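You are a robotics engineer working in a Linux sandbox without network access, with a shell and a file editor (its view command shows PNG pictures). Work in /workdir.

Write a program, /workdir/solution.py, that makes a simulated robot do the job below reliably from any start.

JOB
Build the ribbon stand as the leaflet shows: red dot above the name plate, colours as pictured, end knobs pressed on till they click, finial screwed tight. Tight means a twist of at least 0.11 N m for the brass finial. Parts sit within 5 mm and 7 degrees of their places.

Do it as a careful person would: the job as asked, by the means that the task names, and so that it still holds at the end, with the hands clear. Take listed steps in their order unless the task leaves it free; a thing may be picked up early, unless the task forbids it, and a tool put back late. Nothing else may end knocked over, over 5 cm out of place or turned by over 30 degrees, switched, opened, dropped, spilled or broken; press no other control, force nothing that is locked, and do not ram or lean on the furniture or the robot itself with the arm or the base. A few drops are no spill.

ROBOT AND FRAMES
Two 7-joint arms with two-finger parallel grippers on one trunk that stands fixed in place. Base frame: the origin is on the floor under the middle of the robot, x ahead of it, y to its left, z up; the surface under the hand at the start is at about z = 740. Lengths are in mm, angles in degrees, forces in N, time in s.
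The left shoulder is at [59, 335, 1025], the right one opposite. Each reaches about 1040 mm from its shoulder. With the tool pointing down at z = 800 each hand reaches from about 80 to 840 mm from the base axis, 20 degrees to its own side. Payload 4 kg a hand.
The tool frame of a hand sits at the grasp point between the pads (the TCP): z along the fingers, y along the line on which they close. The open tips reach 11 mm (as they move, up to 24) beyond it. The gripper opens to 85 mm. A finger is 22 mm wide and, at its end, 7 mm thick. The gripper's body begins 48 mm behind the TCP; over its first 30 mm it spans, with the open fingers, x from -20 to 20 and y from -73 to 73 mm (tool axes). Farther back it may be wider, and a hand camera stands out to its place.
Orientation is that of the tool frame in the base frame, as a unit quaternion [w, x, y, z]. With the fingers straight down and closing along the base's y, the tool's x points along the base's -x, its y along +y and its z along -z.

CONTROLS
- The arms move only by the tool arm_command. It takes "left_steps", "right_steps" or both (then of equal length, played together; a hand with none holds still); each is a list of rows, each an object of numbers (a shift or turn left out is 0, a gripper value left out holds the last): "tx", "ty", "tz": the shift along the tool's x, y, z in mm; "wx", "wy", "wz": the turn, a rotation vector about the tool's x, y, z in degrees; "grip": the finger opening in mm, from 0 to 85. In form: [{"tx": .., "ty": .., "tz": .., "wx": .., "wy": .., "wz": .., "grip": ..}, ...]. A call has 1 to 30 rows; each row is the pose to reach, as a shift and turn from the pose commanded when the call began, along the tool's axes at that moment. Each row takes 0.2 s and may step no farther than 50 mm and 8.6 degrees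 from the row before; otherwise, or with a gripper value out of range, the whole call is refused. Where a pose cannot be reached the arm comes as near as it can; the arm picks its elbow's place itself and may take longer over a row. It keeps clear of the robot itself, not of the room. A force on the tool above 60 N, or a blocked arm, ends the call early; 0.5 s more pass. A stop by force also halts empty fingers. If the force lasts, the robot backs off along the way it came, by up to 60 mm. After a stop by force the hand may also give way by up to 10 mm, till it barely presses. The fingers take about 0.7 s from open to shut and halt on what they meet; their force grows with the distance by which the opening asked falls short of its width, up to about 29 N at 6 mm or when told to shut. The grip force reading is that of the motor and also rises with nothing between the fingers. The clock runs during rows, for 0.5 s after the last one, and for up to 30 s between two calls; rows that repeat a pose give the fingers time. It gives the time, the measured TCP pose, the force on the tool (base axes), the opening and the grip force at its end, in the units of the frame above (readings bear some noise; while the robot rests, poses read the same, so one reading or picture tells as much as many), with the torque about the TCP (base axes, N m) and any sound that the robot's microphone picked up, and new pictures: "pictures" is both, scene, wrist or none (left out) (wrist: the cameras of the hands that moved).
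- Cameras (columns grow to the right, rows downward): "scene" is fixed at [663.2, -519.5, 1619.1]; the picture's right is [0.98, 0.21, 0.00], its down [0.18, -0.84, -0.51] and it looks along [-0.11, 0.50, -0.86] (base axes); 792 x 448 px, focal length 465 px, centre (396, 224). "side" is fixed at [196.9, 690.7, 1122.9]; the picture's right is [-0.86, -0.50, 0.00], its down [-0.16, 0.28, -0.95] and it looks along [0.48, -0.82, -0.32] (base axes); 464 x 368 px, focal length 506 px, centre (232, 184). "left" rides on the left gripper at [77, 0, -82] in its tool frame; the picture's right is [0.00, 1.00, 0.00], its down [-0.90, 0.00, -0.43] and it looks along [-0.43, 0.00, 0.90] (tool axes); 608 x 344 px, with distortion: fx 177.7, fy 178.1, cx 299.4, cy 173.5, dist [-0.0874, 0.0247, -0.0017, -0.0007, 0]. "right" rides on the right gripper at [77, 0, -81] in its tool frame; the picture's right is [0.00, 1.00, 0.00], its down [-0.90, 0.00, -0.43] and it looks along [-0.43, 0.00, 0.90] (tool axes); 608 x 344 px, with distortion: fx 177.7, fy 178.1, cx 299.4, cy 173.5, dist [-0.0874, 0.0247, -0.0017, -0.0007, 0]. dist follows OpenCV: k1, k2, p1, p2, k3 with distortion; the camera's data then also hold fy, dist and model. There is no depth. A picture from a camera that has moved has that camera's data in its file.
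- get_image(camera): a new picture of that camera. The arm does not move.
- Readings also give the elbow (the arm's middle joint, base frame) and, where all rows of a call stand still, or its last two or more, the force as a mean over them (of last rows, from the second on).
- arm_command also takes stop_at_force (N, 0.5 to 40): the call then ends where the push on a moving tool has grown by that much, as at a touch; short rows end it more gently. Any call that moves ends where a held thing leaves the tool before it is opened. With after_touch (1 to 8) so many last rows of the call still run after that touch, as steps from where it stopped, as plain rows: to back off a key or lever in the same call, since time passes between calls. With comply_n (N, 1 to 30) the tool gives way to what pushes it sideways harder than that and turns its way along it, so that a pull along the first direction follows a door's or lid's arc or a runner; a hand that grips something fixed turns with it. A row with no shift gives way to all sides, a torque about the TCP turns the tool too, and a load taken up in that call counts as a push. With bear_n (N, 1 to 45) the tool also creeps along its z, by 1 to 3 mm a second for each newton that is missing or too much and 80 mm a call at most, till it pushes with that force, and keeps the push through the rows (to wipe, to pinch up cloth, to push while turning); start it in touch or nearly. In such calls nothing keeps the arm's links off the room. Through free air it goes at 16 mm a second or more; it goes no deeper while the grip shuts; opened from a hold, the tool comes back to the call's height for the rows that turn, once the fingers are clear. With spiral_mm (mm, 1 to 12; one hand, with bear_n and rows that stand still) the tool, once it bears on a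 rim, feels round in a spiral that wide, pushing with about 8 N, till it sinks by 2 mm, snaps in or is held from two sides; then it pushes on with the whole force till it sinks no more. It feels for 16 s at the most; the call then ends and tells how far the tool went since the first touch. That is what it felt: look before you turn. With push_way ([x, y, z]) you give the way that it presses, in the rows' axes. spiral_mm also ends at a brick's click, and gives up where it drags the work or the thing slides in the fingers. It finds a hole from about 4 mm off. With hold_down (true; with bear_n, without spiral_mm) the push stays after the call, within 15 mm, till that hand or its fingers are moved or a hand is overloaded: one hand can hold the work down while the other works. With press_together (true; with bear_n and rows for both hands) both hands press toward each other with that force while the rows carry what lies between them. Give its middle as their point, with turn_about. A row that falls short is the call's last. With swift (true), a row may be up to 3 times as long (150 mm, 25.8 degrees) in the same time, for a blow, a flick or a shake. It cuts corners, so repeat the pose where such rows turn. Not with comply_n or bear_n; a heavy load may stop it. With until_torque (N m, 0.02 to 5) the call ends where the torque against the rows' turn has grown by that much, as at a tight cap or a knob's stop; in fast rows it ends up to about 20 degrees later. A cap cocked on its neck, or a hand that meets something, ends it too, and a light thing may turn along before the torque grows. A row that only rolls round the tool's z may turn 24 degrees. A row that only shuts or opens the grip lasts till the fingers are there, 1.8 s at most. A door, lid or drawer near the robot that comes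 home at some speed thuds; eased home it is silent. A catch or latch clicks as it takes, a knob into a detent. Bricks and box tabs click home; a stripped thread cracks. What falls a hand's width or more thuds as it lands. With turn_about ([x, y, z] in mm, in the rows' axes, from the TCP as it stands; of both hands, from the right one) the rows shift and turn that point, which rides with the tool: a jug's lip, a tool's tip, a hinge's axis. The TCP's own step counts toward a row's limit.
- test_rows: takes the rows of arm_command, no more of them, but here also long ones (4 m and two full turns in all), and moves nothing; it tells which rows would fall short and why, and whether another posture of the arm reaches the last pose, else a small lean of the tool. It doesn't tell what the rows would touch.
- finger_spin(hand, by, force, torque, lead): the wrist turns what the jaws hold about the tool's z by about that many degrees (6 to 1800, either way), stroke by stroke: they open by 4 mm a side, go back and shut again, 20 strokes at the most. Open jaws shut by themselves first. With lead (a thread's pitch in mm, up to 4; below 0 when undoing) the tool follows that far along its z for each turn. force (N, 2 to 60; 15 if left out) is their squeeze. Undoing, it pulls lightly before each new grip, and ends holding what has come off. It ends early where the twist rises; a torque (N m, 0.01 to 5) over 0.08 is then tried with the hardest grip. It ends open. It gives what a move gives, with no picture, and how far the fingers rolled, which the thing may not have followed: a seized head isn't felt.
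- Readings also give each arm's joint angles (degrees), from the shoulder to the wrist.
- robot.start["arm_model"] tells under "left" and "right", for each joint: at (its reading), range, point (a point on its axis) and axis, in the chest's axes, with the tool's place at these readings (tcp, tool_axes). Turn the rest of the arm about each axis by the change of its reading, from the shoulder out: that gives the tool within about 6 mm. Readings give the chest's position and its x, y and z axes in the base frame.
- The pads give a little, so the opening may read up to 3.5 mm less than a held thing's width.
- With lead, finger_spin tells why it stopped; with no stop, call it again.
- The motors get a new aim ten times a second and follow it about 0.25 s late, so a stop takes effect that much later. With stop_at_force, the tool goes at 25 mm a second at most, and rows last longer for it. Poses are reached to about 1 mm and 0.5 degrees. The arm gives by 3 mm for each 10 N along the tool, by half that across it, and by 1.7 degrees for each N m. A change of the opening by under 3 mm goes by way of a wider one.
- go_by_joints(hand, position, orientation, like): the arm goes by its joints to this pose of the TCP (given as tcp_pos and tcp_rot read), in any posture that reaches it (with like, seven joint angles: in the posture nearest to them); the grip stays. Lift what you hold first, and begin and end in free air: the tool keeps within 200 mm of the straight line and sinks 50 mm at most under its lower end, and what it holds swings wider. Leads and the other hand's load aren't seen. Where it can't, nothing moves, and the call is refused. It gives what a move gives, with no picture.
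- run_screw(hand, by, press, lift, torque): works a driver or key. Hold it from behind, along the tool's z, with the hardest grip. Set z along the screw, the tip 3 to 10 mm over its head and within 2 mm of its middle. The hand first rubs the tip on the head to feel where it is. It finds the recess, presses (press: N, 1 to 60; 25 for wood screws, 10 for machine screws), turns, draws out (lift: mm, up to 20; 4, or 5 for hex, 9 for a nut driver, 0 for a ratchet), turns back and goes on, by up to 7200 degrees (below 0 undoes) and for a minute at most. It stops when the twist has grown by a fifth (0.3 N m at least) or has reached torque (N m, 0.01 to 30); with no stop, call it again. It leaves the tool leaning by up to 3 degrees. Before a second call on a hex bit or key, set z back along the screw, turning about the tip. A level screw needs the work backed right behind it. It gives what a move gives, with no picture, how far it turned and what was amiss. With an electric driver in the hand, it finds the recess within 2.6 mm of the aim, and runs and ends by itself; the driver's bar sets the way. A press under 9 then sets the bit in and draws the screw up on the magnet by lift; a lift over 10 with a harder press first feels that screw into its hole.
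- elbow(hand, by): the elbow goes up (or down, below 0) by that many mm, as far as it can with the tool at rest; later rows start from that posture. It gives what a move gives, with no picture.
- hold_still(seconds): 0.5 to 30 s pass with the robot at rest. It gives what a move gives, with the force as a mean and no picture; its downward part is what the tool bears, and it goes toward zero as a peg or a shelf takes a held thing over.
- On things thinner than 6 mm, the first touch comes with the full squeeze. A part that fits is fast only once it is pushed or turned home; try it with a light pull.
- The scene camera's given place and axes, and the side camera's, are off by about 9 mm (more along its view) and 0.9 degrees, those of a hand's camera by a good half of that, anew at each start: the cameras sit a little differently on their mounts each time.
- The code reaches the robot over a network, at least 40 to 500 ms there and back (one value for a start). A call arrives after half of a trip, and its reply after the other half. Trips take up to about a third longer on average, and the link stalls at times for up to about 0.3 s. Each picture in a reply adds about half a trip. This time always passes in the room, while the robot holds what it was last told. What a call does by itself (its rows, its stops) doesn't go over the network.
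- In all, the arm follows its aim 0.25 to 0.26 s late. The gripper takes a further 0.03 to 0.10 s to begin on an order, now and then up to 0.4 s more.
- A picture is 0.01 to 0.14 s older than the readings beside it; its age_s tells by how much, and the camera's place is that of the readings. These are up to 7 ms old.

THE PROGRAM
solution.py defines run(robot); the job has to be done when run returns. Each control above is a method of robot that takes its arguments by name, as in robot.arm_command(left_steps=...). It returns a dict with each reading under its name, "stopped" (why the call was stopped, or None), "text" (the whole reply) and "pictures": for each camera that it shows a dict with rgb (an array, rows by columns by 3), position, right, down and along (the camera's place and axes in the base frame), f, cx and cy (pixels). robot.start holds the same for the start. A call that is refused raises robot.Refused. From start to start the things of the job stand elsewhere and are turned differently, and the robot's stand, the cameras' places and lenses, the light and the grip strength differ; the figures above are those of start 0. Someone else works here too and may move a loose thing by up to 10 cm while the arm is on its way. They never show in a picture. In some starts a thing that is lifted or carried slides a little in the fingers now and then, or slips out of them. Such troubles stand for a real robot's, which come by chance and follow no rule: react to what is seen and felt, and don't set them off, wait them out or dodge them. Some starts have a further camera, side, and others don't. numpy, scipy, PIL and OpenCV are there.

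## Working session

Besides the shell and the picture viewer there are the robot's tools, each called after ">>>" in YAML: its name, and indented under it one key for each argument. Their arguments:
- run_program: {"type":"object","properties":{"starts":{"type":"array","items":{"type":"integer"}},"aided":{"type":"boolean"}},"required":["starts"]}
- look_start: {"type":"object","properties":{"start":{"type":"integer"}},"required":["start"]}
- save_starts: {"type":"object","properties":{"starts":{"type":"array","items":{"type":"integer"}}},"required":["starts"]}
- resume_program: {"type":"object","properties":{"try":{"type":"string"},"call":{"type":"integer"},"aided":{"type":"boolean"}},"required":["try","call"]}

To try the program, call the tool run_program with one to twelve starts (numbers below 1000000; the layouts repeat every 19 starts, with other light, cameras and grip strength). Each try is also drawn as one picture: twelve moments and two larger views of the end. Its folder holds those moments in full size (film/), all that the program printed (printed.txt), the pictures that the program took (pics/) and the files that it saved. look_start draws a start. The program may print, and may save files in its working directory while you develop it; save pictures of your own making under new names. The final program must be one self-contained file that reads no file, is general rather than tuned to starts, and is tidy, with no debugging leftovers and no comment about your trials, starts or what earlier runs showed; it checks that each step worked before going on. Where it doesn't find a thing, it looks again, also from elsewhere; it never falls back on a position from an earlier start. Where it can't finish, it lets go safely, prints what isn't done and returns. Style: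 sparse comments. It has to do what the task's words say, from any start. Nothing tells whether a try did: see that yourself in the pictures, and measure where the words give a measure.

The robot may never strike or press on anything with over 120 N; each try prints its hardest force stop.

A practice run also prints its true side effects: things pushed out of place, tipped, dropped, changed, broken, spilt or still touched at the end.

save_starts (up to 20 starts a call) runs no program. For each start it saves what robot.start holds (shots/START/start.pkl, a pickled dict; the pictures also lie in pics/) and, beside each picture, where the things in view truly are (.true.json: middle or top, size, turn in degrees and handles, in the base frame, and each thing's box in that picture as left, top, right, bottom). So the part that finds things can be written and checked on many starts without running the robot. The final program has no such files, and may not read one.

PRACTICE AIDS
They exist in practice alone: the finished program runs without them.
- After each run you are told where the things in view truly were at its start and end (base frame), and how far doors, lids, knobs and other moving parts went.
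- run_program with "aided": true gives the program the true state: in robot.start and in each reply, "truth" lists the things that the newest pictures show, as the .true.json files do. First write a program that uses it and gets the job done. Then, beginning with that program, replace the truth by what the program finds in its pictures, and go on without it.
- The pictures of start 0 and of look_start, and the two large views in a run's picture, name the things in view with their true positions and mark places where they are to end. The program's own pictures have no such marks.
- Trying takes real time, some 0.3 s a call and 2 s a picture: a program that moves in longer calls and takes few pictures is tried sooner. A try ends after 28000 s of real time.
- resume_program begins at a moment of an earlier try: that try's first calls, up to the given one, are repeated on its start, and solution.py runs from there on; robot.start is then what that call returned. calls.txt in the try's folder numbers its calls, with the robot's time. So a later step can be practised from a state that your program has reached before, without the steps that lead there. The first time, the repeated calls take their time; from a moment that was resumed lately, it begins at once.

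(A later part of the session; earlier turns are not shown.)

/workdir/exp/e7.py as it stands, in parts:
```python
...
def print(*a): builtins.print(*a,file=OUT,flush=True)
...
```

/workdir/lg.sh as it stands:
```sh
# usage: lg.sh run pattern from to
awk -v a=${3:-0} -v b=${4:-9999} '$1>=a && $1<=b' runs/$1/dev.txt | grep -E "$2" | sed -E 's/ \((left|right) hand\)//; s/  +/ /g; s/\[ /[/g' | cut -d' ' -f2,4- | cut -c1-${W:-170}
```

```bash
cd /workdir && cat > t.py <<'E'
import pickle,glob,numpy as np
from scipy.spatial.transform import Rotation
np.set_printoptions(precision=2,suppress=True)
for d in ('013_start2','013_start5','013_start14'):
    calls=pickle.load(open(f'runs/{d}/log.pkl','rb'))[0]
    for l in open(f'runs/{d}/dev.txt'):
        if 'slipped' in l:
            n=int(l.split()[0]); c=calls[n-1]; h='left' if 'left_steps' in c[1] else 'right'; r=c[2]; w,x,y,z=r[h+'_tcp_rot']
            print(d,n,'dt %.1f'%(r['clock']-calls[n-2][2]['clock']),r['stopped'],'w',r[h+'_grip_width'],r[h+'_grasp_force'],[x for x in r['text'].split('\n') if 'heard' in x]); print(Rotation.from_quat([x,y,z,w]).as_matrix().T.ravel())
E
python3 t.py; W=150 sh lg.sh 013_start5 'TROUBLE|REFIND|=====|PICK' 130 260 | head; grep -B9 AGAIN runs/013_start18/dev.txt | grep -v pic | cut -c1-190 | sed -E 's/  +/ /g' | head -24
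```

```text
013_start2 326 dt 5.7 stopped in row 24 (right hand): the held thing left the tool; the commanded pose is now the measured one w 0.1 15.3 ['heard: thud, thud, thud']
[ 0.85 -0.26 -0.46 -0.51 -0.64 -0.57 -0.15  0.72 -0.68]
013_start2 364 dt 4.7 stopped in row 18 (right hand): the held thing left the tool; the commanded pose is now the measured one w 0.1 20.6 ['heard: thud']
[ 0.97  0.17  0.19  0.25 -0.78 -0.57  0.06  0.6  -0.8 ]
013_start5 160 dt 6.3 stopped in row 27 (right hand): the held thing left the tool; the commanded pose is now the measured one w 0.0 21.2 ['heard: thud']
[ 0.52 -0.69 -0.51 -0.8  -0.59 -0.01 -0.3   0.41 -0.86]
013_start14 260 dt 2.8 stopped in row 11 (right hand): the held thing left the tool; the commanded pose is now the measured one w 0.1 28.9 []
[ 0.51  0.78  0.36  0.81 -0.29 -0.51 -0.29  0.55 -0.78]
132 ===== arm for the blue spool
132 PICK arm left grip 0 [305.7 192. 748. ]
151 ===== arm for the gold spool
151 PICK arm right grip 0 [390.6 143.7 748. ]
160 TROUBLE the arm slipped out of the fingers
187 REFIND arm False [316.9 -156.5 893.8] [0.5 -0.7 0.5] ERR [-171.1 -141.5 -39.2] yaw -180.0/36.5 tilt 92/60.6
211 REFIND arm False [316.9 -156.5 893.8] [0.5 -0.7 0.5] ERR [-171.1 -141.5 -39.2] yaw -180.0/36.5 tilt 92/60.6
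211 ===== arm for the gold spool
211 PICK arm right grip 0 [374.4 209.9 748. ]
230 ===== arm for the red spool
 300 926.1 r move<offer<mount [ 514.8 -125.4 825.1] n9 off [0.9 0.7 0.7] 0.3 el 87 F [ 0.1 -0.1 0.5] w 28.2 
 300 926.1 load ERR [-0.1 0.1 -1.1] yaw 0.0/179.0 tilt 89/88.9
 301 929.3 r feel<slide<push_home [ 514.9 -109.2 826.4] n18 off [ 0.5 -10.1 2.1] 0.1 el 81 F [-0.5 -1.5 1.1] w 28.2 row 14 (right hand): FSTOP ['heard: snap']
 302 930.6 r grip<let_go<release [ 514.9 -109.2 825.4] n2 off [ 0. 0. -1.] 0.0 el 83 F [ 0.9 0.6 -0.3] w 52.4 
 303 933.0 r move<shift<release [ 515.3 -174.6 825.1] n9 off [ 0.6 -0.4 -0.8] 0.0 el 93 F [ 0.4 -0.4 -0.1] w 52.4 
 305 933.0 confirm foot True agree 0.70/356 moved 0.8 0.2 ERR [-0.9 0.8 0. ] yaw 90.0/90.0 tilt 0/0.0
 305 933.0 seat knob for the red spool True agree 0.42/158 out 2.6 ERR [-0.7 -0.4 0.2] yaw 1.0/-90.1 tilt 92/91.3
 305 933.0 AGAIN knob for the red spool
--
 402 1173.4 seat knob for the pink spool True agree 0.56/37 out 0.8 ERR [-0.8 -0.3 -1.1] yaw 2.0/-90.9 tilt 92/93.0
 402 1173.4 ===== knob for the blue spool
 403 1179.8 r move<travel<look_from [ 384.8 -113.1 951.8] n10 off [0.8 0.7 1.3] 0.5 el 54 F [ 0.2 1.2 -0.1] w 84.8 
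 405 1187.0 r move<travel<look_from [ 386.1 -115.2 965.4] n30 off [-0.9 -1.4 -0.9] 0.4 el 24 F [0.1 0.4 0.5] w 84.8 
 406 1188.0 r move<travel<look_from [ 393.1 -115.8 967.7] n1 off [-0.2 -0.3 -0.2] 0.4 el 20 F [-0.3 -1.6 0.2] w 84.8 
 407 1188.0 confirm foot True agree 0.59/120 moved 2.0 0.2 ERR [-0.7 0. 0. ] yaw 90.0/89.1 tilt 0/0.0
 407 1188.0 seat knob for the blue spool True agree 0.73/145 out 2.6 ERR [-0.4 -1.1 -0.6] yaw 5.0/-90.9 tilt 92/92.0
 407 1188.0 AGAIN knob for the blue spool
--
 437 1257.6 seat knob for the pink spool True agree 0.59/45 out -4.1 ERR [-0.3 -6.4 -0.1] yaw 2.0/-90.3 tilt 92/92.2
 437 1257.6 ===== knob for the pink spool
 438 1265.2 r move<travel<park [ 390.4 -469.5 1111.7] n16 off [0.4 0.5 1.7] 0.2 el 30 F [-1. -0.4 -0.8] w 85.2 
 439 1268.4 l move<travel<look_from [445.6 162.5 966.8] n12 off [ 2. -0.1 0.4] 0.4 el 54 F [ 0.1 0.6 -0.4] w 85.2 
 441 1271.3 l move<travel<look_from [386.9 72.3 988.9] n9 off [-1.1 0.2 0.5] 0.5 el 46 F [-0.9 0.5 -0.7] w 85.2 
 442 1271.3 confirm foot True agree 0.74/201 moved 0.1 0.0 ERR [-0.9 0.3 0. ] yaw 90.0/89.6 tilt 0/0.0
```

```bash
cd /workdir && ls && wc -l src/*.py
```

```text
_all.py
ag.py
all.txt
build.sh
dev.py
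devwrap.py
ed.py
ev.py
exp
geo.py
lg.sh
m9.pkl
mock.py
mont.py
o.txt
o0
o1
off.py
pics
push.py
r.sh
runs
scenes.pkl
shots
slips.py
solution.py
src
start0
t.py
t2.py
v
  230 src/a_core.py
  127 src/b_shapes.py
  182 src/c_view.py
  254 src/d_find.py
  193 src/e_arm.py
  214 src/f_plan.py
  207 src/g_handle.py
  331 src/h_job.py
 1738 total
```

```bash
cd /workdir && cat src/a_core.py src/b_shapes.py src/c_view.py
```

```text
"""Builds the ribbon stand: foot, post, finial, spool arms, spools, end knobs."""
import collections
import contextlib
import functools
import itertools

import cv2
import numpy as np
from scipy import ndimage
from scipy.sparse import csgraph
from scipy.spatial.transform import Rotation

X, Y, Z = np.eye(3)
DOWN = np.diag([-1.0, 1.0, -1.0])
TABLE = 740.0


class Trouble(Exception):
    """A step did not work out."""
    thing = None


class Lost(Trouble):
    """A thing has to be looked for."""

    def __init__(self, thing, why):
        super().__init__(f"the {thing} {why}")
        self.thing = thing


class Dropped(Lost):
    """A thing has fallen."""


# ---------------------------------------------------------------- geometry

def vec(*values):
    return np.array(values, float)


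def norm(v):
    return np.sqrt(np.einsum("...i,...i", v, v))


def unit(v):
    return v / np.maximum(norm(v), 1e-9)[..., None]


def cross(a, b):
    return vec(a[1] * b[2] - a[2] * b[1], a[2] * b[0] - a[0] * b[2], a[0] * b[1] - a[1] * b[0])


def across(v, axis):
    return v - (v @ axis) * axis


def sin(degrees):
    return np.sin(np.radians(degrees))


def cos(degrees):
    return np.cos(np.radians(degrees))


def wrap(degrees, period=360):
    return (degrees + period / 2) % period - period / 2


def heading(v):
    return np.degrees(np.arctan2(v[1], v[0]))


def angle(a, b):
    return np.degrees(np.arccos(np.clip(unit(a) @ unit(b), -1, 1)))


def turn(rotvec):
    return cv2.Rodrigues(np.radians(np.asarray(rotvec, float)))[0]


def turn_of(R):
    return Rotation.from_matrix(R).as_rotvec(degrees=True)


def swing(a, b):
    """The shortest turn that takes direction a to direction b."""
    axis = cross(a, b)
    if norm(axis) < 1e-6:
        axis = cross(a, X if abs(a[0]) < 0.9 else Y)
    return turn(unit(axis) * angle(a, b))


def leaning(yaw, tilt=0):
    """Tool axes with the camera uppermost, on the side opposite to yaw."""
    return turn(yaw * Z) @ turn(tilt * Y) @ DOWN


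class Pose:
    def __init__(self, p=(0, 0, 0), R=np.eye(3)):
        self.p, self.R = np.array(p, float), R

    def __matmul__(self, other):
        return Pose(self.p + self.R @ other.p, self.R @ other.R)

    def inverse(self):
        return Pose(-self.p @ self.R, self.R.T)

    def out(self, points):
        return np.asarray(points, float) @ self.R.T + self.p

    def into(self, points):
        return (points - self.p) @ self.R

    def shifted(self, shift):
        return Pose(self.p + shift, self.R)

    def turned(self, R, about):
        return Pose(about + R @ (self.p - about), R @ self.R)

    def toward(self, other, share):
        twist = turn_of(self.R.T @ other.R)
        return Pose(self.p + share * (other.p - self.p), self.R @ turn(share * twist))

    def apart(self, other):
        """The distance and the angle between two poses."""
        return norm(other.p - self.p), np.degrees(np.arccos(np.clip((np.sum(self.R * other.R) - 1) / 2, -1, 1)))

    @property
    def axis(self):
        return self.R[:, 2]


class Box:
    def __init__(self, xs, ys, zs):
        low, high = np.sort(np.array([xs, ys, zs], float)).T
        self.middle, self.half = (low + high) / 2, (high - low) / 2

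    def distance(self, points):
        d = np.abs(points - self.middle) - self.half
        return norm(np.maximum(d, 0)) + np.minimum(d.max(-1), 0)

    def hides(self, eye, points, grow):
        ray = points - eye + 1e-9
        a = (self.middle - self.half - grow - eye) / ray
        b = (self.middle + self.half + grow - eye) / ray
        return np.maximum(np.minimum(a, b).max(-1), 0) < np.minimum(np.maximum(a, b).min(-1), 1)

    def lines(self):
        corners = [vec(*signs) for signs in itertools.product((-1, 1), repeat=3)]
        return [line(self.middle + a * self.half, self.middle + b * self.half)
                for a, b in itertools.combinations(corners, 2) if a @ b == 1]

    def outline(self, eye):
        return []


class Cone:
    """A cone's frustum about the z axis."""

    def __init__(self, z0, z1, r0, r1=None):
        self.z0, self.z1, self.r0 = z0, z1, r0
        self.r1 = r0 if r1 is None else r1
        self.slope = (self.r1 - r0) / (z1 - z0)

    def radius(self, z):
        return self.r0 + self.slope * (z - self.z0)

    def distance(self, points):
        z = points[..., 2]
        side = norm(points[..., :2]) - self.radius(np.clip(z, self.z0, self.z1))
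        end = np.maximum(self.z0 - z, z - self.z1)
        return np.hypot(np.maximum(side, 0), np.maximum(end, 0)) + np.minimum(np.maximum(side, end), 0)

    def hides(self, eye, points, grow):
        ray = points - eye + 1e-9
        a, b = (self.z0 - grow - eye[2]) / ray[..., 2], (self.z1 + grow - eye[2]) / ray[..., 2]
        first, last = np.maximum(np.minimum(a, b), 0), np.minimum(np.maximum(a, b), 1)
        r, dr = self.radius(eye[2]) + grow * np.hypot(1, self.slope), self.slope * ray[..., 2]
        square = norm(ray[..., :2]) ** 2 - dr ** 2 + 1e-9
        linear = ray[..., :2] @ eye[:2] - r * dr
        t = np.stack([first, last, np.minimum(np.maximum(-linear / square, first), last)])
        return (first < last) & ((square * t * t + 2 * linear * t).min(0) + eye[:2] @ eye[:2] < r * r)

    def outline(self, eye):
        ratio = self.radius(eye[2]) / max(norm(eye[:2]), 1e-6)
        if abs(ratio) >= 1 or self.z1 - self.z0 < 2.5:
            return []
        sides = [heading(eye) + sign * np.degrees(np.arccos(ratio)) for sign in (-1, 1)]
        return [line((self.r0 * cos(a), self.r0 * sin(a), self.z0),
                     (self.r1 * cos(a), self.r1 * sin(a), self.z1)) for a in sides]


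class Placed:
    """A solid in a frame of its own."""

    def __init__(self, solid, pose):
        self.solid, self.pose = solid, pose

    def distance(self, points):
        return self.solid.distance(self.pose.into(points))

    def hides(self, eye, points, grow):
        return self.solid.hides(self.pose.into(eye), self.pose.into(points), grow)

    def outline(self, eye):
        return []


def line(a, b):
    """Edge samples as rows of point and tangent."""
    a, b = vec(*a), vec(*b)
    n = int(np.clip(norm(b - a) / 2, 2, 40))
    points = a + ((np.arange(n) + 0.5) / n)[:, None] * (b - a)
    return np.hstack([points, np.tile(unit(b - a), (n, 1))])


def ring(middle, radius, u=X, v=Y):
    a = np.linspace(0, 360, int(np.clip(radius * 3.5, 16, 64)), endpoint=False)[:, None]
    return np.hstack([vec(*middle) + radius * (cos(a) * u + sin(a) * v), cos(a) * v - sin(a) * u])


def grid(xs, ys, zs):
    return np.stack(np.meshgrid(xs, ys, zs, indexing="ij"), -1).reshape(-1, 3).astype(float)


def frame(xs, ys, z):
    corners = [(xs[0], ys[0], z), (xs[1], ys[0], z), (xs[1], ys[1], z), (xs[0], ys[1], z)]
    return [line(a, b) for a, b in zip(corners, corners[1:] + corners[:1])]


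# ---------------------------------------------------------------- the parts

class Shape:
    """Solids for sight and clearance, the edges and tints that show, and the ways to lie."""

    def __init__(self, name, solids, edges=(), length=0.0, radius=0.0, tints=(), rests=(), twins=()):
        self.name, self.solids, self.edges = name, solids, np.vstack([np.zeros((0, 6)), *edges])
        self.length, self.radius, self.tints = length, radius, tints
        self.bulk = np.hypot(length / 2, radius)
        self.round = all(isinstance(solid, Cone) for solid in solids)
        self.rests = [Pose(TABLE * Z)] + [Pose((TABLE + height) * Z, turn(by)) @ Pose(-length / 2 * Z)
                                          for by, height in rests]
        self.twins = [Pose().turned(turn(180 * axis), length / 2 * Z) for axis in twins]


def lathed(name, cones, rings, **more):
    cones = [Cone(*cone) for cone in cones]
    return Shape(name, cones, [ring((0, 0, z), r) for z, r in rings], cones[-1].z1,
                 max(cone.r0 for cone in cones), **more)


# The stand's frame: x along the arms, the name plate and the red dot toward -y.
# As the leaflet shows it: colour, side and the hole's height on the post.
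PEGS = (("red", -1, 68.0), ("gold", 1, 104.0), ("blue", -1, 146.0), ("pink", 1, 182.0))
PLATE, SOCKET, POST_TOP, DOT = 12.0, 42.0, 205.0, 124.3
TENON, SHOULDER, THREAD = 30.0, 70.0, 6.0
PLAY = 1.9  # degrees by which the post rocks in the foot, and an arm in the post

_slab, _socket = Box((-75, 75), (-55, 55), (0, PLATE)), Box((-27.5, 27.5), (-21.5, 21.5), (PLATE, 38.5))
_rims = _slab.lines() + frame((-27.5, 27.5), (-21.5, 21.5), SOCKET) + frame((-20.5, 20.5), (-14.5, 14.5), 38.5)
_label = frame((-36, 36), (-48, -29), PLATE + 0.5)
FOOT = Shape("foot", [_slab, _socket], [rim[1::3] for rim in _rims] + _label + 2 * _label[1::2],
             SOCKET, 93, ["iron"], twins=[Z])
_beam = Box((-20, 20), (-14, 14), (0, POST_TOP))
POST = Shape("post", [_beam, Cone(POST_TOP, 216, 2.8)],
             _beam.lines() + [ring((20 * side, 0, z), 5.9, Y, Z) for _, side, z in PEGS]
             + [ring((0, -14, DOT), 9, X, Z)], 216, 25, ["beech"], [(90 * X, 14), (90 * Y, 20)], [X, Y, Z])
_block = Box((-57, 57), (-57, 57), (0, 30))
HOLDER = Shape("holder", [_block], _block.lines(), 30, 81, ["beech"])
HOLES = [Pose(place) for place in grid((-35, 35), (-35, 35), [8])]
_page = Pose((0, -96, 1), turn(-28 * X))
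LEAFLET = Shape("leaflet", [Box((-210, 210), (-93, 96), (1, 6)), Placed(Box((-210, 210), (0, 2), (0, 299)), _page)],
                [line(*_page.out(ends)) for ends in ([(-210, 0, 0), (210, 0, 0)], [(-210, 0, 0), (-210, 0, 200)],
                                                     [(210, 0, 0), (210, 0, 200)])], 265, 232, ["paper"])
ARM = lathed("arm", [(0, 2, 4.2, 6), (2, TENON, 6), (TENON, 69, 7.5), (69, SHOULDER, 7.5, 6.5), (SHOULDER, 82, 4)],
             [(1.5, 6), (TENON, 7.5), (69, 7.5), (81.5, 3.8)], tints=["walnut"], rests=[(90 * Y, 7.5)], twins=[X])
SPOOL = lathed("spool", [(0, 1.5, 28), (1.5, 28.5, 25), (28.5, 30, 28)], [(0, 28.1), (0, 7.9), (30, 28.1), (30, 7.9)],
               tints=["white", "red", "gold", "blue", "pink"], rests=[(90 * Y, 28)])
KNOB = lathed("knob", [(0, 17, 14), (17, 21, 14, 8.5)], [(0, 14), (17, 14), (0, 4.1)],
              tints=["white"], rests=[(90 * Y, 14), (180 * Y, 10.5)], twins=[X])
FINIAL = lathed("finial", [(0, 11, 9), (11, 15, 9, 14.5), (15, 25, 14.5), (25, 32, 14.5, 9), (32, 36, 9, 1)],
                [(0, 9), (15, 14.5), (25, 14.5)], tints=["brass"], rests=[(74 * Y, 14), (-74 * Y, 14)])


class Thing:
    def __init__(self, shape, pose, colour=None, host=None):
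        self.shape, self.pose, self.colour, self.host = shape, pose, colour, host

    def __str__(self):
        return f"{self.colour} {self.shape.name}" if self.colour else self.shape.name

    @property
    def middle(self):
        return self.pose.p + self.shape.length / 2 * self.pose.axis

    @property
    def upright(self):
        return self.pose.axis[2] > 0.9

    @property
    def balls(self):
        points = self.pose.out(self.shape.edges[::7, :3])
        return np.c_[points, np.zeros(len(points))]

    def at(self, pose):
        return Thing(self.shape, pose, self.colour)

    def distance(self, points):
        local = self.pose.into(points)
        return np.min([solid.distance(local) for solid in self.shape.solids], 0)

    def hides(self, eye, points, grow):
        way, bulk = self.middle - eye, self.shape.bulk + max(grow, 0)
        hidden = (unit(points - eye) @ way) ** 2 > way @ way - bulk ** 2
        if hidden.any():
            eye, local = self.pose.into(eye), self.pose.into(points[hidden])
            hidden[hidden] = np.any([solid.hides(eye, local, grow) for solid in self.shape.solids], 0)
        return hidden

    def edges(self, eye):
        """Points and tangents of the edges that face the eye."""
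        local = self.pose.into(eye)
        rows = np.vstack([self.shape.edges] + [e for s in self.shape.solids for e in s.outline(local)])
        points, tangents = self.pose.out(rows[:, :3]), rows[:, 3:] @ self.pose.R.T
        shown = ~self.hides(eye, points, -0.25)
        return points[shown], tangents[shown]


def tip_reach(opening):
    """How far the finger tips reach beyond the TCP."""
    return np.sqrt(57.15 ** 2 - (opening / 2 - 4.9) ** 2) - 32.5


@functools.lru_cache(None)
def hand_balls(opening):
    """Balls, as middle and radius in the tool frame, that cover the gripper, its camera and the wrist."""
    tip, half = tip_reach(opening), opening / 2
    balls = [(0, 0, -88, 42), (0, 0, -125, 44), (0, 0, -165, 46), (0, 0, -205, 48), (0, 0, -250, 52),
             (0, 0, -310, 64), (78, 0, -101, 27), (50, 0, -112, 22), (-44, 0, -101, 27)]
    for s in (-1, 1):
        balls += [(x, s * (half + 4), tip - back, 4.5) for x in (-7, 7) for back in (4, 15, 28)]
        balls += [(0, s * (half + 8), tip - back, 8.5) for back in (14, 28)]
        balls += [(0, s * (half + 13), tip - 54, 22), (0, s * (half / 2 + 31), -66, 24), (58, s * 25, -152, 30)]
    return np.array(balls, float)


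def gripper(pose, opening):
    tip, half = tip_reach(opening), opening / 2
    solids = [Box((-20, 20), (-66, 66), (-100, -48)), Box((-32, 32), (-40, 40), (-100, -58))]
    for s in (-1, 1):
        solids += [Box((-11, 11), (s * half, s * (half + 7)), (tip - 38, tip)),
                   Box((-9, 9), (s * half, s * (half + 14)), (tip - 38, tip - 5)),
                   Box((-19, 19), (s * (half - 2), s * (half + 32)), (-60, tip - 37)),
                   Box((-19, 19), (s * max(half - 16, 0), s * half), (-60, tip - 47))]
    return Thing(Shape("gripper", solids, radius=125), pose)


# ---------------------------------------------------------------- seeing

# Tints against the table's: logs of red/green, blue/green and green, then their spreads.
TINTS = {"table": ((0, 0, 0), (0.09, 0.08, 0.9)), "iron": ((0.22, 0.02, -0.5), (0.09, 0.09, 0.55)),
         "white": ((0.24, 0, 0.65), (0.1, 0.12, 0.5)), "paper": ((0.24, -0.03, 0.55), (0.1, 0.12, 0.7)),
         "beech": ((0.4, -0.29, 0.35), (0.17, 0.2, 0.8)), "walnut": ((0.54, -0.26, 0), (0.2, 0.18, 1.1)),
         "brass": ((0.45, -0.75, 0.1), (0.2, 0.33, 1.0)), "red": ((1.3, 0.15, -1.1), (0.7, 0.3, 1.2)),
         "gold": ((0.47, -0.65, -0.3), (0.2, 0.45, 1.0)), "blue": ((-0.25, 0.55, -0.6), (0.45, 0.35, 1.0)),
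         "pink": ((0.6, 0.15, -0.2), (0.22, 0.15, 0.9))}


def sample(image, pixels):
    flat = np.ascontiguousarray(pixels, np.float32).reshape(-1, 2)
    padded = np.zeros((len(flat) // 512 + 1, 512, 2), np.float32)
    padded.reshape(-1, 2)[:len(flat)] = flat
    values = cv2.remap(image, padded, None, cv2.INTER_LINEAR, borderMode=cv2.BORDER_REPLICATE)
    return values.reshape((-1,) + image.shape[2:])[:len(flat)].reshape(pixels.shape[:-1] + image.shape[2:])


class Mount:
    """How a camera truly sits, relative to where it is said to sit."""

    def __init__(self):
        self.pose, self.lever, self.ground = Pose(), None, None


class View:
    def __init__(self, picture, mount, blinds=(), tool=None):
        axes = np.array([picture["right"], picture["down"], picture["along"]], float).T
        self.said = Pose(picture["position"], Rotation.from_matrix(axes).as_matrix())
        if tool is not None:
            if mount.lever is None:
                mount.lever = self.said.into(tool.p)
            self.said.p = tool.p - self.said.R @ mount.lever
        self.mount, self.blinds = mount, list(blinds)
        self.focal = vec(picture["f"], picture.get("fy", picture["f"]))
        self.centre = vec(picture["cx"], picture["cy"]) - 0.5
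        self.lens = picture.get("dist", np.zeros(5))
        self.rgb = cv2.GaussianBlur(np.asarray(picture["rgb"], np.float32), (0, 0), 0.6)
        self.vivid = 2 * self.rgb - self.rgb.mean(-1, keepdims=True)
        self.size = vec(*self.rgb.shape[1::-1])
        self.tint, self.likenesses = None, {}

    @property
    def pose(self):
        return self.said @ self.mount.pose

    def project(self, points):
        local = self.pose.into(points)
        depth = np.maximum(local[..., 2], 0.2 * norm(local))
        x, y = local[..., 0] / depth, local[..., 1] / depth
        k1, k2, p1, p2, k3 = self.lens
        r = x * x + y * y
        gain = 1 + r * (k1 + r * (k2 + r * k3))
        bent = np.stack([x * gain + 2 * p1 * x * y + p2 * (r + 2 * x * x),
                         y * gain + 2 * p2 * x * y + p1 * (r + 2 * y * y)], -1)
        return np.where(local[..., 2:] > 5, bent * self.focal + self.centre, -1e3)

    def shows(self, points, others=(), border=4):
        pixels = self.project(points)
        shown = np.all((pixels > border) & (pixels < self.size - 1 - border), -1)
        eye = self.pose.p
        for things, grow in ((self.blinds, 1.5), (others, 0.5)):
            for thing in things:
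                shown[shown] = ~thing.hides(eye, points[shown], grow)
        return shown

    def balance(self, points):
        """Takes the commonest tint at these points of the table as the one to compare with."""
        red, green, blue = cv2.split(np.log(self.rgb + 6))
        tint = cv2.merge([red - green, blue - green, green])
        if len(points) > 60 or self.mount.ground is None:
            found = sample(tint, self.project(points))
            ground = np.median(found, 0)
            for _ in range(6):
                off = norm((found - ground)[:, :2])
                ground = np.median(found[off <= np.median(off)], 0)
            self.mount.ground = ground
        self.tint = tint - self.mount.ground

    def likeness(self, tints):
        """A picture of how much each pixel looks like one of these tints."""
        for name in set(tints) - set(self.likenesses):
            middle, spread = np.float32(TINTS[name])
            self.likenesses[name] = 1 / (1 + norm((self.tint - middle) / spread) ** 4)
        return np.max([self.likenesses[name] for name in tints], 0)

    def edges(self, thing, others=()):
        """A thing's edge points in sight, with their pixels and their normals in the picture."""
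        points, tangents = thing.edges(self.pose.p)
        shown = self.shows(points, [other for other in others if other is not thing])
        points, tangents = points[shown], tangents[shown]
        pixels = self.project(points)
        along = unit(self.project(points + 0.2 * tangents) - pixels)
        return points, pixels, along[:, ::-1] * (1, -1)

    def steps(self, pixels, normals, reach):
        """Offset along each normal to the likeliest step in colour, and that step's strength."""
        offsets = np.arange(-reach - 1, reach + 1.01, 0.5)
        strip = sample(self.vivid, pixels[:, None] + offsets[:, None] * normals[:, None])
        rise = norm(strip[:, 2:] - strip[:, :-2])
        before, here, after = rise[:, :-2], rise[:, 1:-1], rise[:, 2:]
        strength = here / np.sqrt(strip[:, 2:-2].mean(-1) + 20) * ((here >= before) & (here > after))
        merit = np.sqrt(np.minimum(strength, 4)) * np.exp(-0.7 * (offsets[2:-2] / reach) ** 2)
        best = np.arange(len(pixels)), merit.argmax(1)
        bend = np.minimum(before[best] - 2 * here[best] + after[best], -1e-6)
        fraction = np.clip((before[best] - after[best]) / (2 * bend), -0.5, 0.5)
        return offsets[2:-2][best[1]] + 0.5 * fraction, strength[best]


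def evidence(thing, views, others):
    """How many of a thing's edge points in sight lie on an edge in the pictures, and how many there are."""
    hits = count = 0
    for view in views:
        points, pixels, normals = view.edges(thing, others)
        if len(points):
            slack = max(1.0, 0.8 * view.focal[0] / norm(thing.middle - view.pose.p))
            miss, strength = view.steps(pixels, normals, 1.5)
            at = pixels + miss[:, None] * normals
            over, along = (norm(sample(view.vivid, at + v) - sample(view.vivid, at - v))
                           for v in (0.7 * normals, normals[:, ::-1] * (0.7, -0.7)))
            hits += np.sum(np.clip((strength - 0.25) / 0.4, 0, 1) * (abs(miss) < slack) * (along < 0.45 * over))
            count += len(points)
    return hits, count


def agreement(thing, views, others):
    hits, count = evidence(thing, views, others)
    return hits / max(count, 20)


def merit(thing, views, others):
    return np.dot(evidence(thing, views, others), (1, -0.4))


def freedoms(shifts=(), turns=(), mm=30.0, degrees=30.0, lever=(0, 0, 0)):
    """Columns of the motions that a fit may use, each as long as is likely."""
    columns = [np.r_[mm * v, 0, 0, 0] for v in shifts]
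    columns += [np.radians(degrees) * np.r_[cross(v, lever), v] for v in turns]
    return np.array(columns).reshape(-1, 6).T


def fit(bodies, views, others=(), reaches=(5, 3, 2, 1.5), mounts=()):
    """Moves bodies, each (things, freedoms), and camera mounts till the edges match the views."""
    slack = freedoms((X, Y, Z), (X, Y, Z), 6, 1.5)
    starts = np.cumsum([0] + [free.shape[1] for _, free in bodies] + [6] * len(mounts))
    others = list(others) + [t for things, _ in bodies for t in things if t not in others]
    total = np.zeros(starts[-1])
    for reach in reaches:
        slopes, misses, trusts = [], [], []
        for view, (k, (things, free)) in itertools.product(views, enumerate(bodies)):
            points, pixels, normals = map(np.vstack, zip(*[view.edges(t, others) for t in things]))
            if len(points) < 4:
                continue
            miss, strength = view.steps(pixels, normals, reach)
            pull = np.stack([((view.project(points + 0.1 * v) - pixels) * normals).sum(1) / 0.1
                             for v in (X, Y, Z)], 1)
            slope = np.zeros((len(points), len(total)))
            slope[:, starts[k]:starts[k + 1]] = np.hstack([pull, np.cross(points - things[0].middle, pull)]) @ free
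            if view.mount in mounts:
                at, camera = starts[len(bodies) + mounts.index(view.mount)], view.pose
                slope[:, at:at + 6] = -np.hstack([pull @ camera.R, np.cross(points - camera.p, pull) @ camera.R]) @ slack
            slopes.append(slope)
            misses.append(miss)
            trusts.append(np.clip((strength - 0.3) / 1.7, 0, 1))
        if not slopes:
            return
        slope, miss, trust = np.vstack(slopes), np.concatenate(misses), np.concatenate(trusts)
        step = np.zeros(len(total))
        for spread in reach * vec(1, 0.6, 0.4, 0.3, 0.25, 0.25):
            weighed = slope.T * (trust / (1 + ((miss - slope @ step) / spread) ** 2))
            step = np.linalg.solve(weighed @ slope + np.eye(len(total)), weighed @ miss - total)
        total += step
        for k, (things, free) in enumerate(bodies):
            motion, about = free @ step[starts[k]:starts[k + 1]], things[0].middle
            for thing in things:
                thing.pose = thing.pose.turned(turn(np.degrees(motion[3:])), about).shifted(motion[:3])
        for mount, at in zip(mounts, starts[len(bodies):]):
            motion = slack @ step[at:at + 6]
            mount.pose = mount.pose @ Pose(motion[:3], turn(np.degrees(motion[3:])))
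```

```bash
cd /workdir && cat src/d_find.py
```

```text
def resting(thing):
    """The freedoms of a thing that stands or lies somewhere."""
    if abs(thing.pose.axis[2]) > 0.9:
        return freedoms((X, Y), () if thing.shape.round else (Z,))
    return np.hstack([freedoms((X, Y), (Z,)), freedoms((Z,), (unit(np.cross(Z, thing.pose.axis)),), 1.0, 3)])


def likeliest(options, views, others, reaches):
    for option in options:
        fit([([option], resting(option))], views, others, reaches)
    return max(options, key=lambda option: merit(option, views, others))


def settle(seed, rests, views, others):
    """Of the ways in which a thing can lie at the seed's place, the one that the views bear out best."""
    shape = seed.shape
    if shape in (SPOOL, KNOB, FINIAL):
        poses = [Pose(R=turn(yaw * Z)) @ rest for rest in rests
                 for yaw in ([0] if abs(rest.axis[2]) > 0.9 else range(0, 180, 30))]
    elif seed.upright:
        poses = [seed.pose @ Pose(R=turn(yaw * Z)) for yaw in {POST: (0, 45, 90, 135), FOOT: (0, 180)}.get(shape, [0])]
    else:
        poses = [Pose(R=turn((heading(seed.pose.axis) - heading(rest.axis)) * Z)) @ rest for rest in rests[1:]]
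    slabs = [(other.pose, other.shape.solids[0]) for other in others if other.shape in (FOOT, HOLDER, LEAFLET)]
    floor = max([2 * slab.half[2] for pose, slab in slabs
                 if np.all(np.abs(pose.into(seed.middle) - slab.middle)[:2] < slab.half[:2])], default=0)
    options = [seed.at(pose.shifted(across(seed.middle - seed.at(pose).middle, Z) + floor * Z)) for pose in poses]
    best = likeliest(options, best_views(seed, views, others, 5), others,
                     (5, 3, 2, 1.5) if shape.bulk < 50 else (8, 5, 3, 2, 1.5))
    twins = [best.at(best.pose @ twin) for twin in [Pose()] + shape.twins]
    twins = [twin for twin in twins if twin.pose.axis[2] > min(rest.axis[2] for rest in rests) - 0.5]
    return likeliest(twins, best_views(best, views, others, 8), others, (4, 3, 2, 1.5))


def best_views(thing, views, others, count):
    def worth(view):
        points = thing.pose.out(thing.shape.edges[::9, :3])
        return view.shows(points, [o for o in others if o is not thing]).mean() / norm(thing.middle - view.pose.p)
    return sorted(views, key=worth, reverse=True)[:count]


class Search:
    """Looks for things by laying the views over each other at several heights above the table."""
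    CELL, HEIGHTS = 4.0, (5, 13, 27, 90, 170)

    def __init__(self, views, screens=(), low=(160, -860), high=(1140, 860)):
        self.views, self.screens, self.layers = views, list(screens), {}
        self.xs, self.ys = (np.arange(low[k], high[k], self.CELL) for k in (0, 1))
        self.cells = grid(self.xs, self.ys, [TABLE]).reshape(len(self.xs), -1, 3)

    def lay(self, view, height):
        cells = grid(self.xs[::3], self.ys[::3], [TABLE + height])
        coarse = np.float32(np.c_[view.project(cells), view.shows(cells, self.screens)]).reshape(len(self.xs[::3]), -1, 3)
        fine = cv2.warpAffine(coarse, 3.0 * np.eye(2, 3), (len(self.ys), len(self.xs)))
        return fine[..., :2].copy(), np.float32(fine[..., 2] > 0.999)

    def layer(self, height, tints):
        if height not in self.layers:
            self.layers[height] = [self.lay(view, height) for view in self.views]
        total, weight = 0, 0.5
        for view, (pixels, shown) in zip(self.views, self.layers[height]):
            total = total + shown * cv2.remap(view.likeness(tints), pixels, None, cv2.INTER_LINEAR)
            weight = weight + shown
        return total / weight

    def table(self):
        patches, count = ndimage.label(ndimage.binary_opening(self.layer(0, ["table"]) > 0.35, iterations=2))
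        if not count:
            raise Trouble("the table is not to be seen")
        top = patches == 1 + np.bincount(patches.ravel())[1:].argmax()
        return Table(*cv2.minAreaRect(np.float32(self.cells[top][:, :2])))

    def response(self, thing, layers):
        """How well each cell, taken as the thing's place, has its tint inside and another around."""
        span = self.CELL * np.arange(-np.ceil((thing.shape.bulk + 16) / self.CELL), 1)
        span = np.r_[span, -span[-2::-1]]
        cuts = {h: (thing.distance(grid(span, span, [TABLE + h])) < 0).reshape(len(span), -1) for h in layers}
        away = self.CELL * ndimage.distance_transform_edt(~np.any(list(cuts.values()), 0))
        around = (away > 6) & (away < 18)
        total = sum(cv2.filter2D(layers[h], -1, np.float32(cut - around * cut.sum() / around.sum()))
                    for h, cut in cuts.items() if cut.any())
        return total / np.sum(list(cuts.values()))

    def seeds(self, shape, rests, allowed, count):
        """The likeliest poses of a shape, each with how well its tint matches."""
        yaws = range(-140, -39, 4) if shape is LEAFLET else range(0, 180, 12)
        poses = [Pose(R=turn(yaw * Z)) @ rest for rest in rests
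                 for yaw in ([0] if shape.round and abs(rest.axis[2]) > 0.9 else yaws)]
        if shape is LEAFLET:
            layers = {5: 1 - self.layer(5, ["table"])}
        else:
            layers = {h: self.layer(h, shape.tints) for h in self.HEIGHTS if h < max(shape.length, 28)}
        responses = np.array([self.response(Thing(shape, pose), layers) for pose in poses])
        best = responses.max(0)
        peaks = np.argwhere((best == ndimage.maximum_filter(best, 7)) & (best > 0.08) & allowed)
        peaks = sorted(map(tuple, peaks), key=lambda cell: -best[cell])[:count]
        return [(best[i, j], Thing(shape, poses[responses[:, i, j].argmax()].shifted(self.cells[i, j] * (1, 1, 0))))
                for i, j in peaks]


class Table:
    def __init__(self, middle, size, yaw):
        if abs(wrap(yaw, 180)) > 45:
            size = size[::-1]
        self.pose, self.half = Pose((*middle, TABLE), turn(wrap(yaw, 90) * Z)), vec(*size) / 2

    @property
    def bounds(self):
        reach = np.abs(self.pose.R[:2, :2]) @ self.half + 30
        return self.pose.p[:2] - reach, self.pose.p[:2] + reach

    def inside(self, points):
        """How far within the table's edge the points are."""
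        return (self.half - np.abs(self.pose.into(points)[..., :2])).min(-1)

    def room(self, points):
        """How far the points are from what stands behind and beside the table."""
        local = self.pose.into(points)
        return np.minimum(self.half[0] - local[..., 0], self.half[1] - np.abs(local[..., 1]))

    def spots(self, step, margin):
        xs, ys = (np.arange(margin - half, half - margin, step) for half in self.half)
        return self.pose.out(grid(xs, ys, [0]))


class Scene:
    """Where everything is."""
    KIT = ((LEAFLET, 1), (HOLDER, 1), (POST, 1), (FOOT, 1), (SPOOL, 4), (KNOB, 4), (FINIAL, 1))

    def __init__(self):
        self.table, self.things, self.missing = Table((520, 0), (280, 1040), 0), [], []

    def all(self, shape):
        return [thing for thing in self.things if thing.shape is shape]

    def one(self, shape):
        return self.all(shape)[0]

    def besides(self, *things):
        return [thing for thing in self.things if thing not in things]

    def loose(self):
        return [thing for thing in self.things if thing.host is None]

    def riders(self, thing):
        """A thing and all that it carries."""
        return [thing] + [rider for other in self.things if other.host is thing for rider in self.riders(other)]

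    def lose(self, thing):
        for rider in self.riders(thing):
            rider.host = None
            self.things.remove(rider)
            self.missing.append(rider)

    def confirm(self, thing, free, views, reaches=(5, 3, 2, 1.5)):
        """Refits a thing with its riders; if they are not there, leaves them and says so."""
        things = self.riders(thing)
        before = [rider.pose for rider in things]
        fit([(things, free)], views, self.things, reaches)
        hits, count = np.sum([evidence(rider, views, self.things) for rider in things], 0)
        if hits > 0.33 * max(count, 20):
            return True
        for rider, pose in zip(things, before):
            rider.pose = pose
        return False

    def gone(self, thing, views):
        """Whether the views show a thing's place well, and no such thing there."""
        trial, others = thing.at(thing.pose), self.besides(thing)
        fit([([trial], freedoms((X, Y, Z), (), 2))], views, others, (3, 2, 1.5))
        hits, count = evidence(trial, views, others)
        return count > 50 and hits < 0.2 * count

    def balance(self, view):
        spots = self.table.spots(20, 20)
        view.balance(spots[view.shows(spots, self.things)])

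    @staticmethod
    def arms_in(holder):
        return [Thing(ARM, holder.pose @ hole, host=holder) for hole in HOLES]

    def find(self, search, shape, rests, others, count, least):
        """Up to count things of a shape that are none of the others, the surest first."""
        allowed = self.table.inside(search.cells) > min(0.6 * shape.radius, 80)
        for other in others:
            if other.shape not in (FOOT, HOLDER):
                near = norm(search.cells - other.middle) < other.shape.bulk + 20
                allowed[near] &= other.distance(search.cells[near] + 5 * Z) > 3
        options = [(tint, settle(seed, rests, search.views, others))
                   for tint, seed in search.seeds(shape, rests, allowed, 2 * count + 1)]
        if shape is ARM:
            options += [(0.3, arm) for arm in self.arms_in(self.one(HOLDER))]
        rated = [(agreement(thing, best_views(thing, search.views, others, 5), others), tint, thing)
                 for tint, thing in options]
        found = []
        for edges, tint, thing in sorted(rated, key=lambda rating: -rating[0] * rating[1]):
            if edges > least and all(other.distance(thing.middle) > 3 for other in found + others):
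                found.append(thing)
        return found[:count]

    def take_stock(self, views):
        """Finds the whole kit, and from it how the hands' cameras sit."""
        mounts = list({view.mount: None for view in views})
        search = Search(views)
        on_table = search.table().inside(search.cells) > 10
        marks = [thing for shape, count in ((KNOB, 4), (SPOOL, 3), (HOLDER, 1), (FOOT, 1))
                 for _, thing in search.seeds(shape, shape.rests[:1], on_table, count)]
        fit([([thing], resting(thing)) for thing in marks], views, (), (7, 5, 3, 2), mounts)
        search = Search(views)
        self.table, self.things = search.table(), []
        for shape, count in self.KIT:
            found = self.find(search, shape, shape.rests[:1], self.things, count, 0.38)
            if len(found) < count:
                raise Trouble(f"a {shape.name} is not to be seen")
            self.things += found
            if shape in (LEAFLET, POST):
                search = Search(views, self.things, *self.table.bounds)
            if shape is HOLDER:
                self.things += self.arms_in(found[0])
        marks = [thing for thing in self.things if thing.shape in (SPOOL, KNOB, HOLDER, POST)]
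        fit([([thing], resting(thing)) for thing in marks], views, self.things, (2, 1.5, 1.5), mounts)
        for thing in self.besides(*marks):
            fit([([thing], resting(thing))], views, self.things, (2, 1.5))
        self.name_colours(views)

    def ribbon(self, spool, views):
        """How much a spool's ribbon looks like each of the leaflet's colours."""
        points = spool.pose.out(np.vstack([ring((0, 0, z), 25.8)[:, :3] for z in (8, 15, 22)]))
        total = np.full(len(PEGS), 1e-3)
        for view in views:
            pixels = view.project(points[view.shows(points, self.things)])
            total += [np.sum(sample(view.likeness([colour]), pixels) ** 2) for colour, _, _ in PEGS]
        return total / total.sum()

    def name_colours(self, views):
        looks = {spool: self.ribbon(spool, views if spool in self.things else [])
                 for spool in self.things + self.missing if spool.shape is SPOOL}
        order = max(itertools.permutations(looks), key=lambda spools: sum(looks[s][k] for k, s in enumerate(spools)))
        for spool, (colour, _, _) in zip(order, PEGS):
            spool.colour = colour

    def clearance(self, balls, ignoring=()):
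        """Each ball's distance from the things, the walls and the robot's shoulders."""
        points, radii = balls[:, :3], balls[:, 3]
        gaps = np.minimum(norm(np.maximum(np.abs(points) - SHOULDER_JOINT, (0, -np.inf, 0))) - 80 - radii, 60)
        if self.things:
            gaps = np.minimum(gaps, self.table.room(points) - radii)
        for thing in self.besides(*ignoring):
            near = norm(points - thing.middle) < thing.shape.bulk + radii + gaps
            if near.any():
                gaps[near] = np.minimum(gaps[near], thing.distance(points[near]) - radii[near])
        return gaps
```

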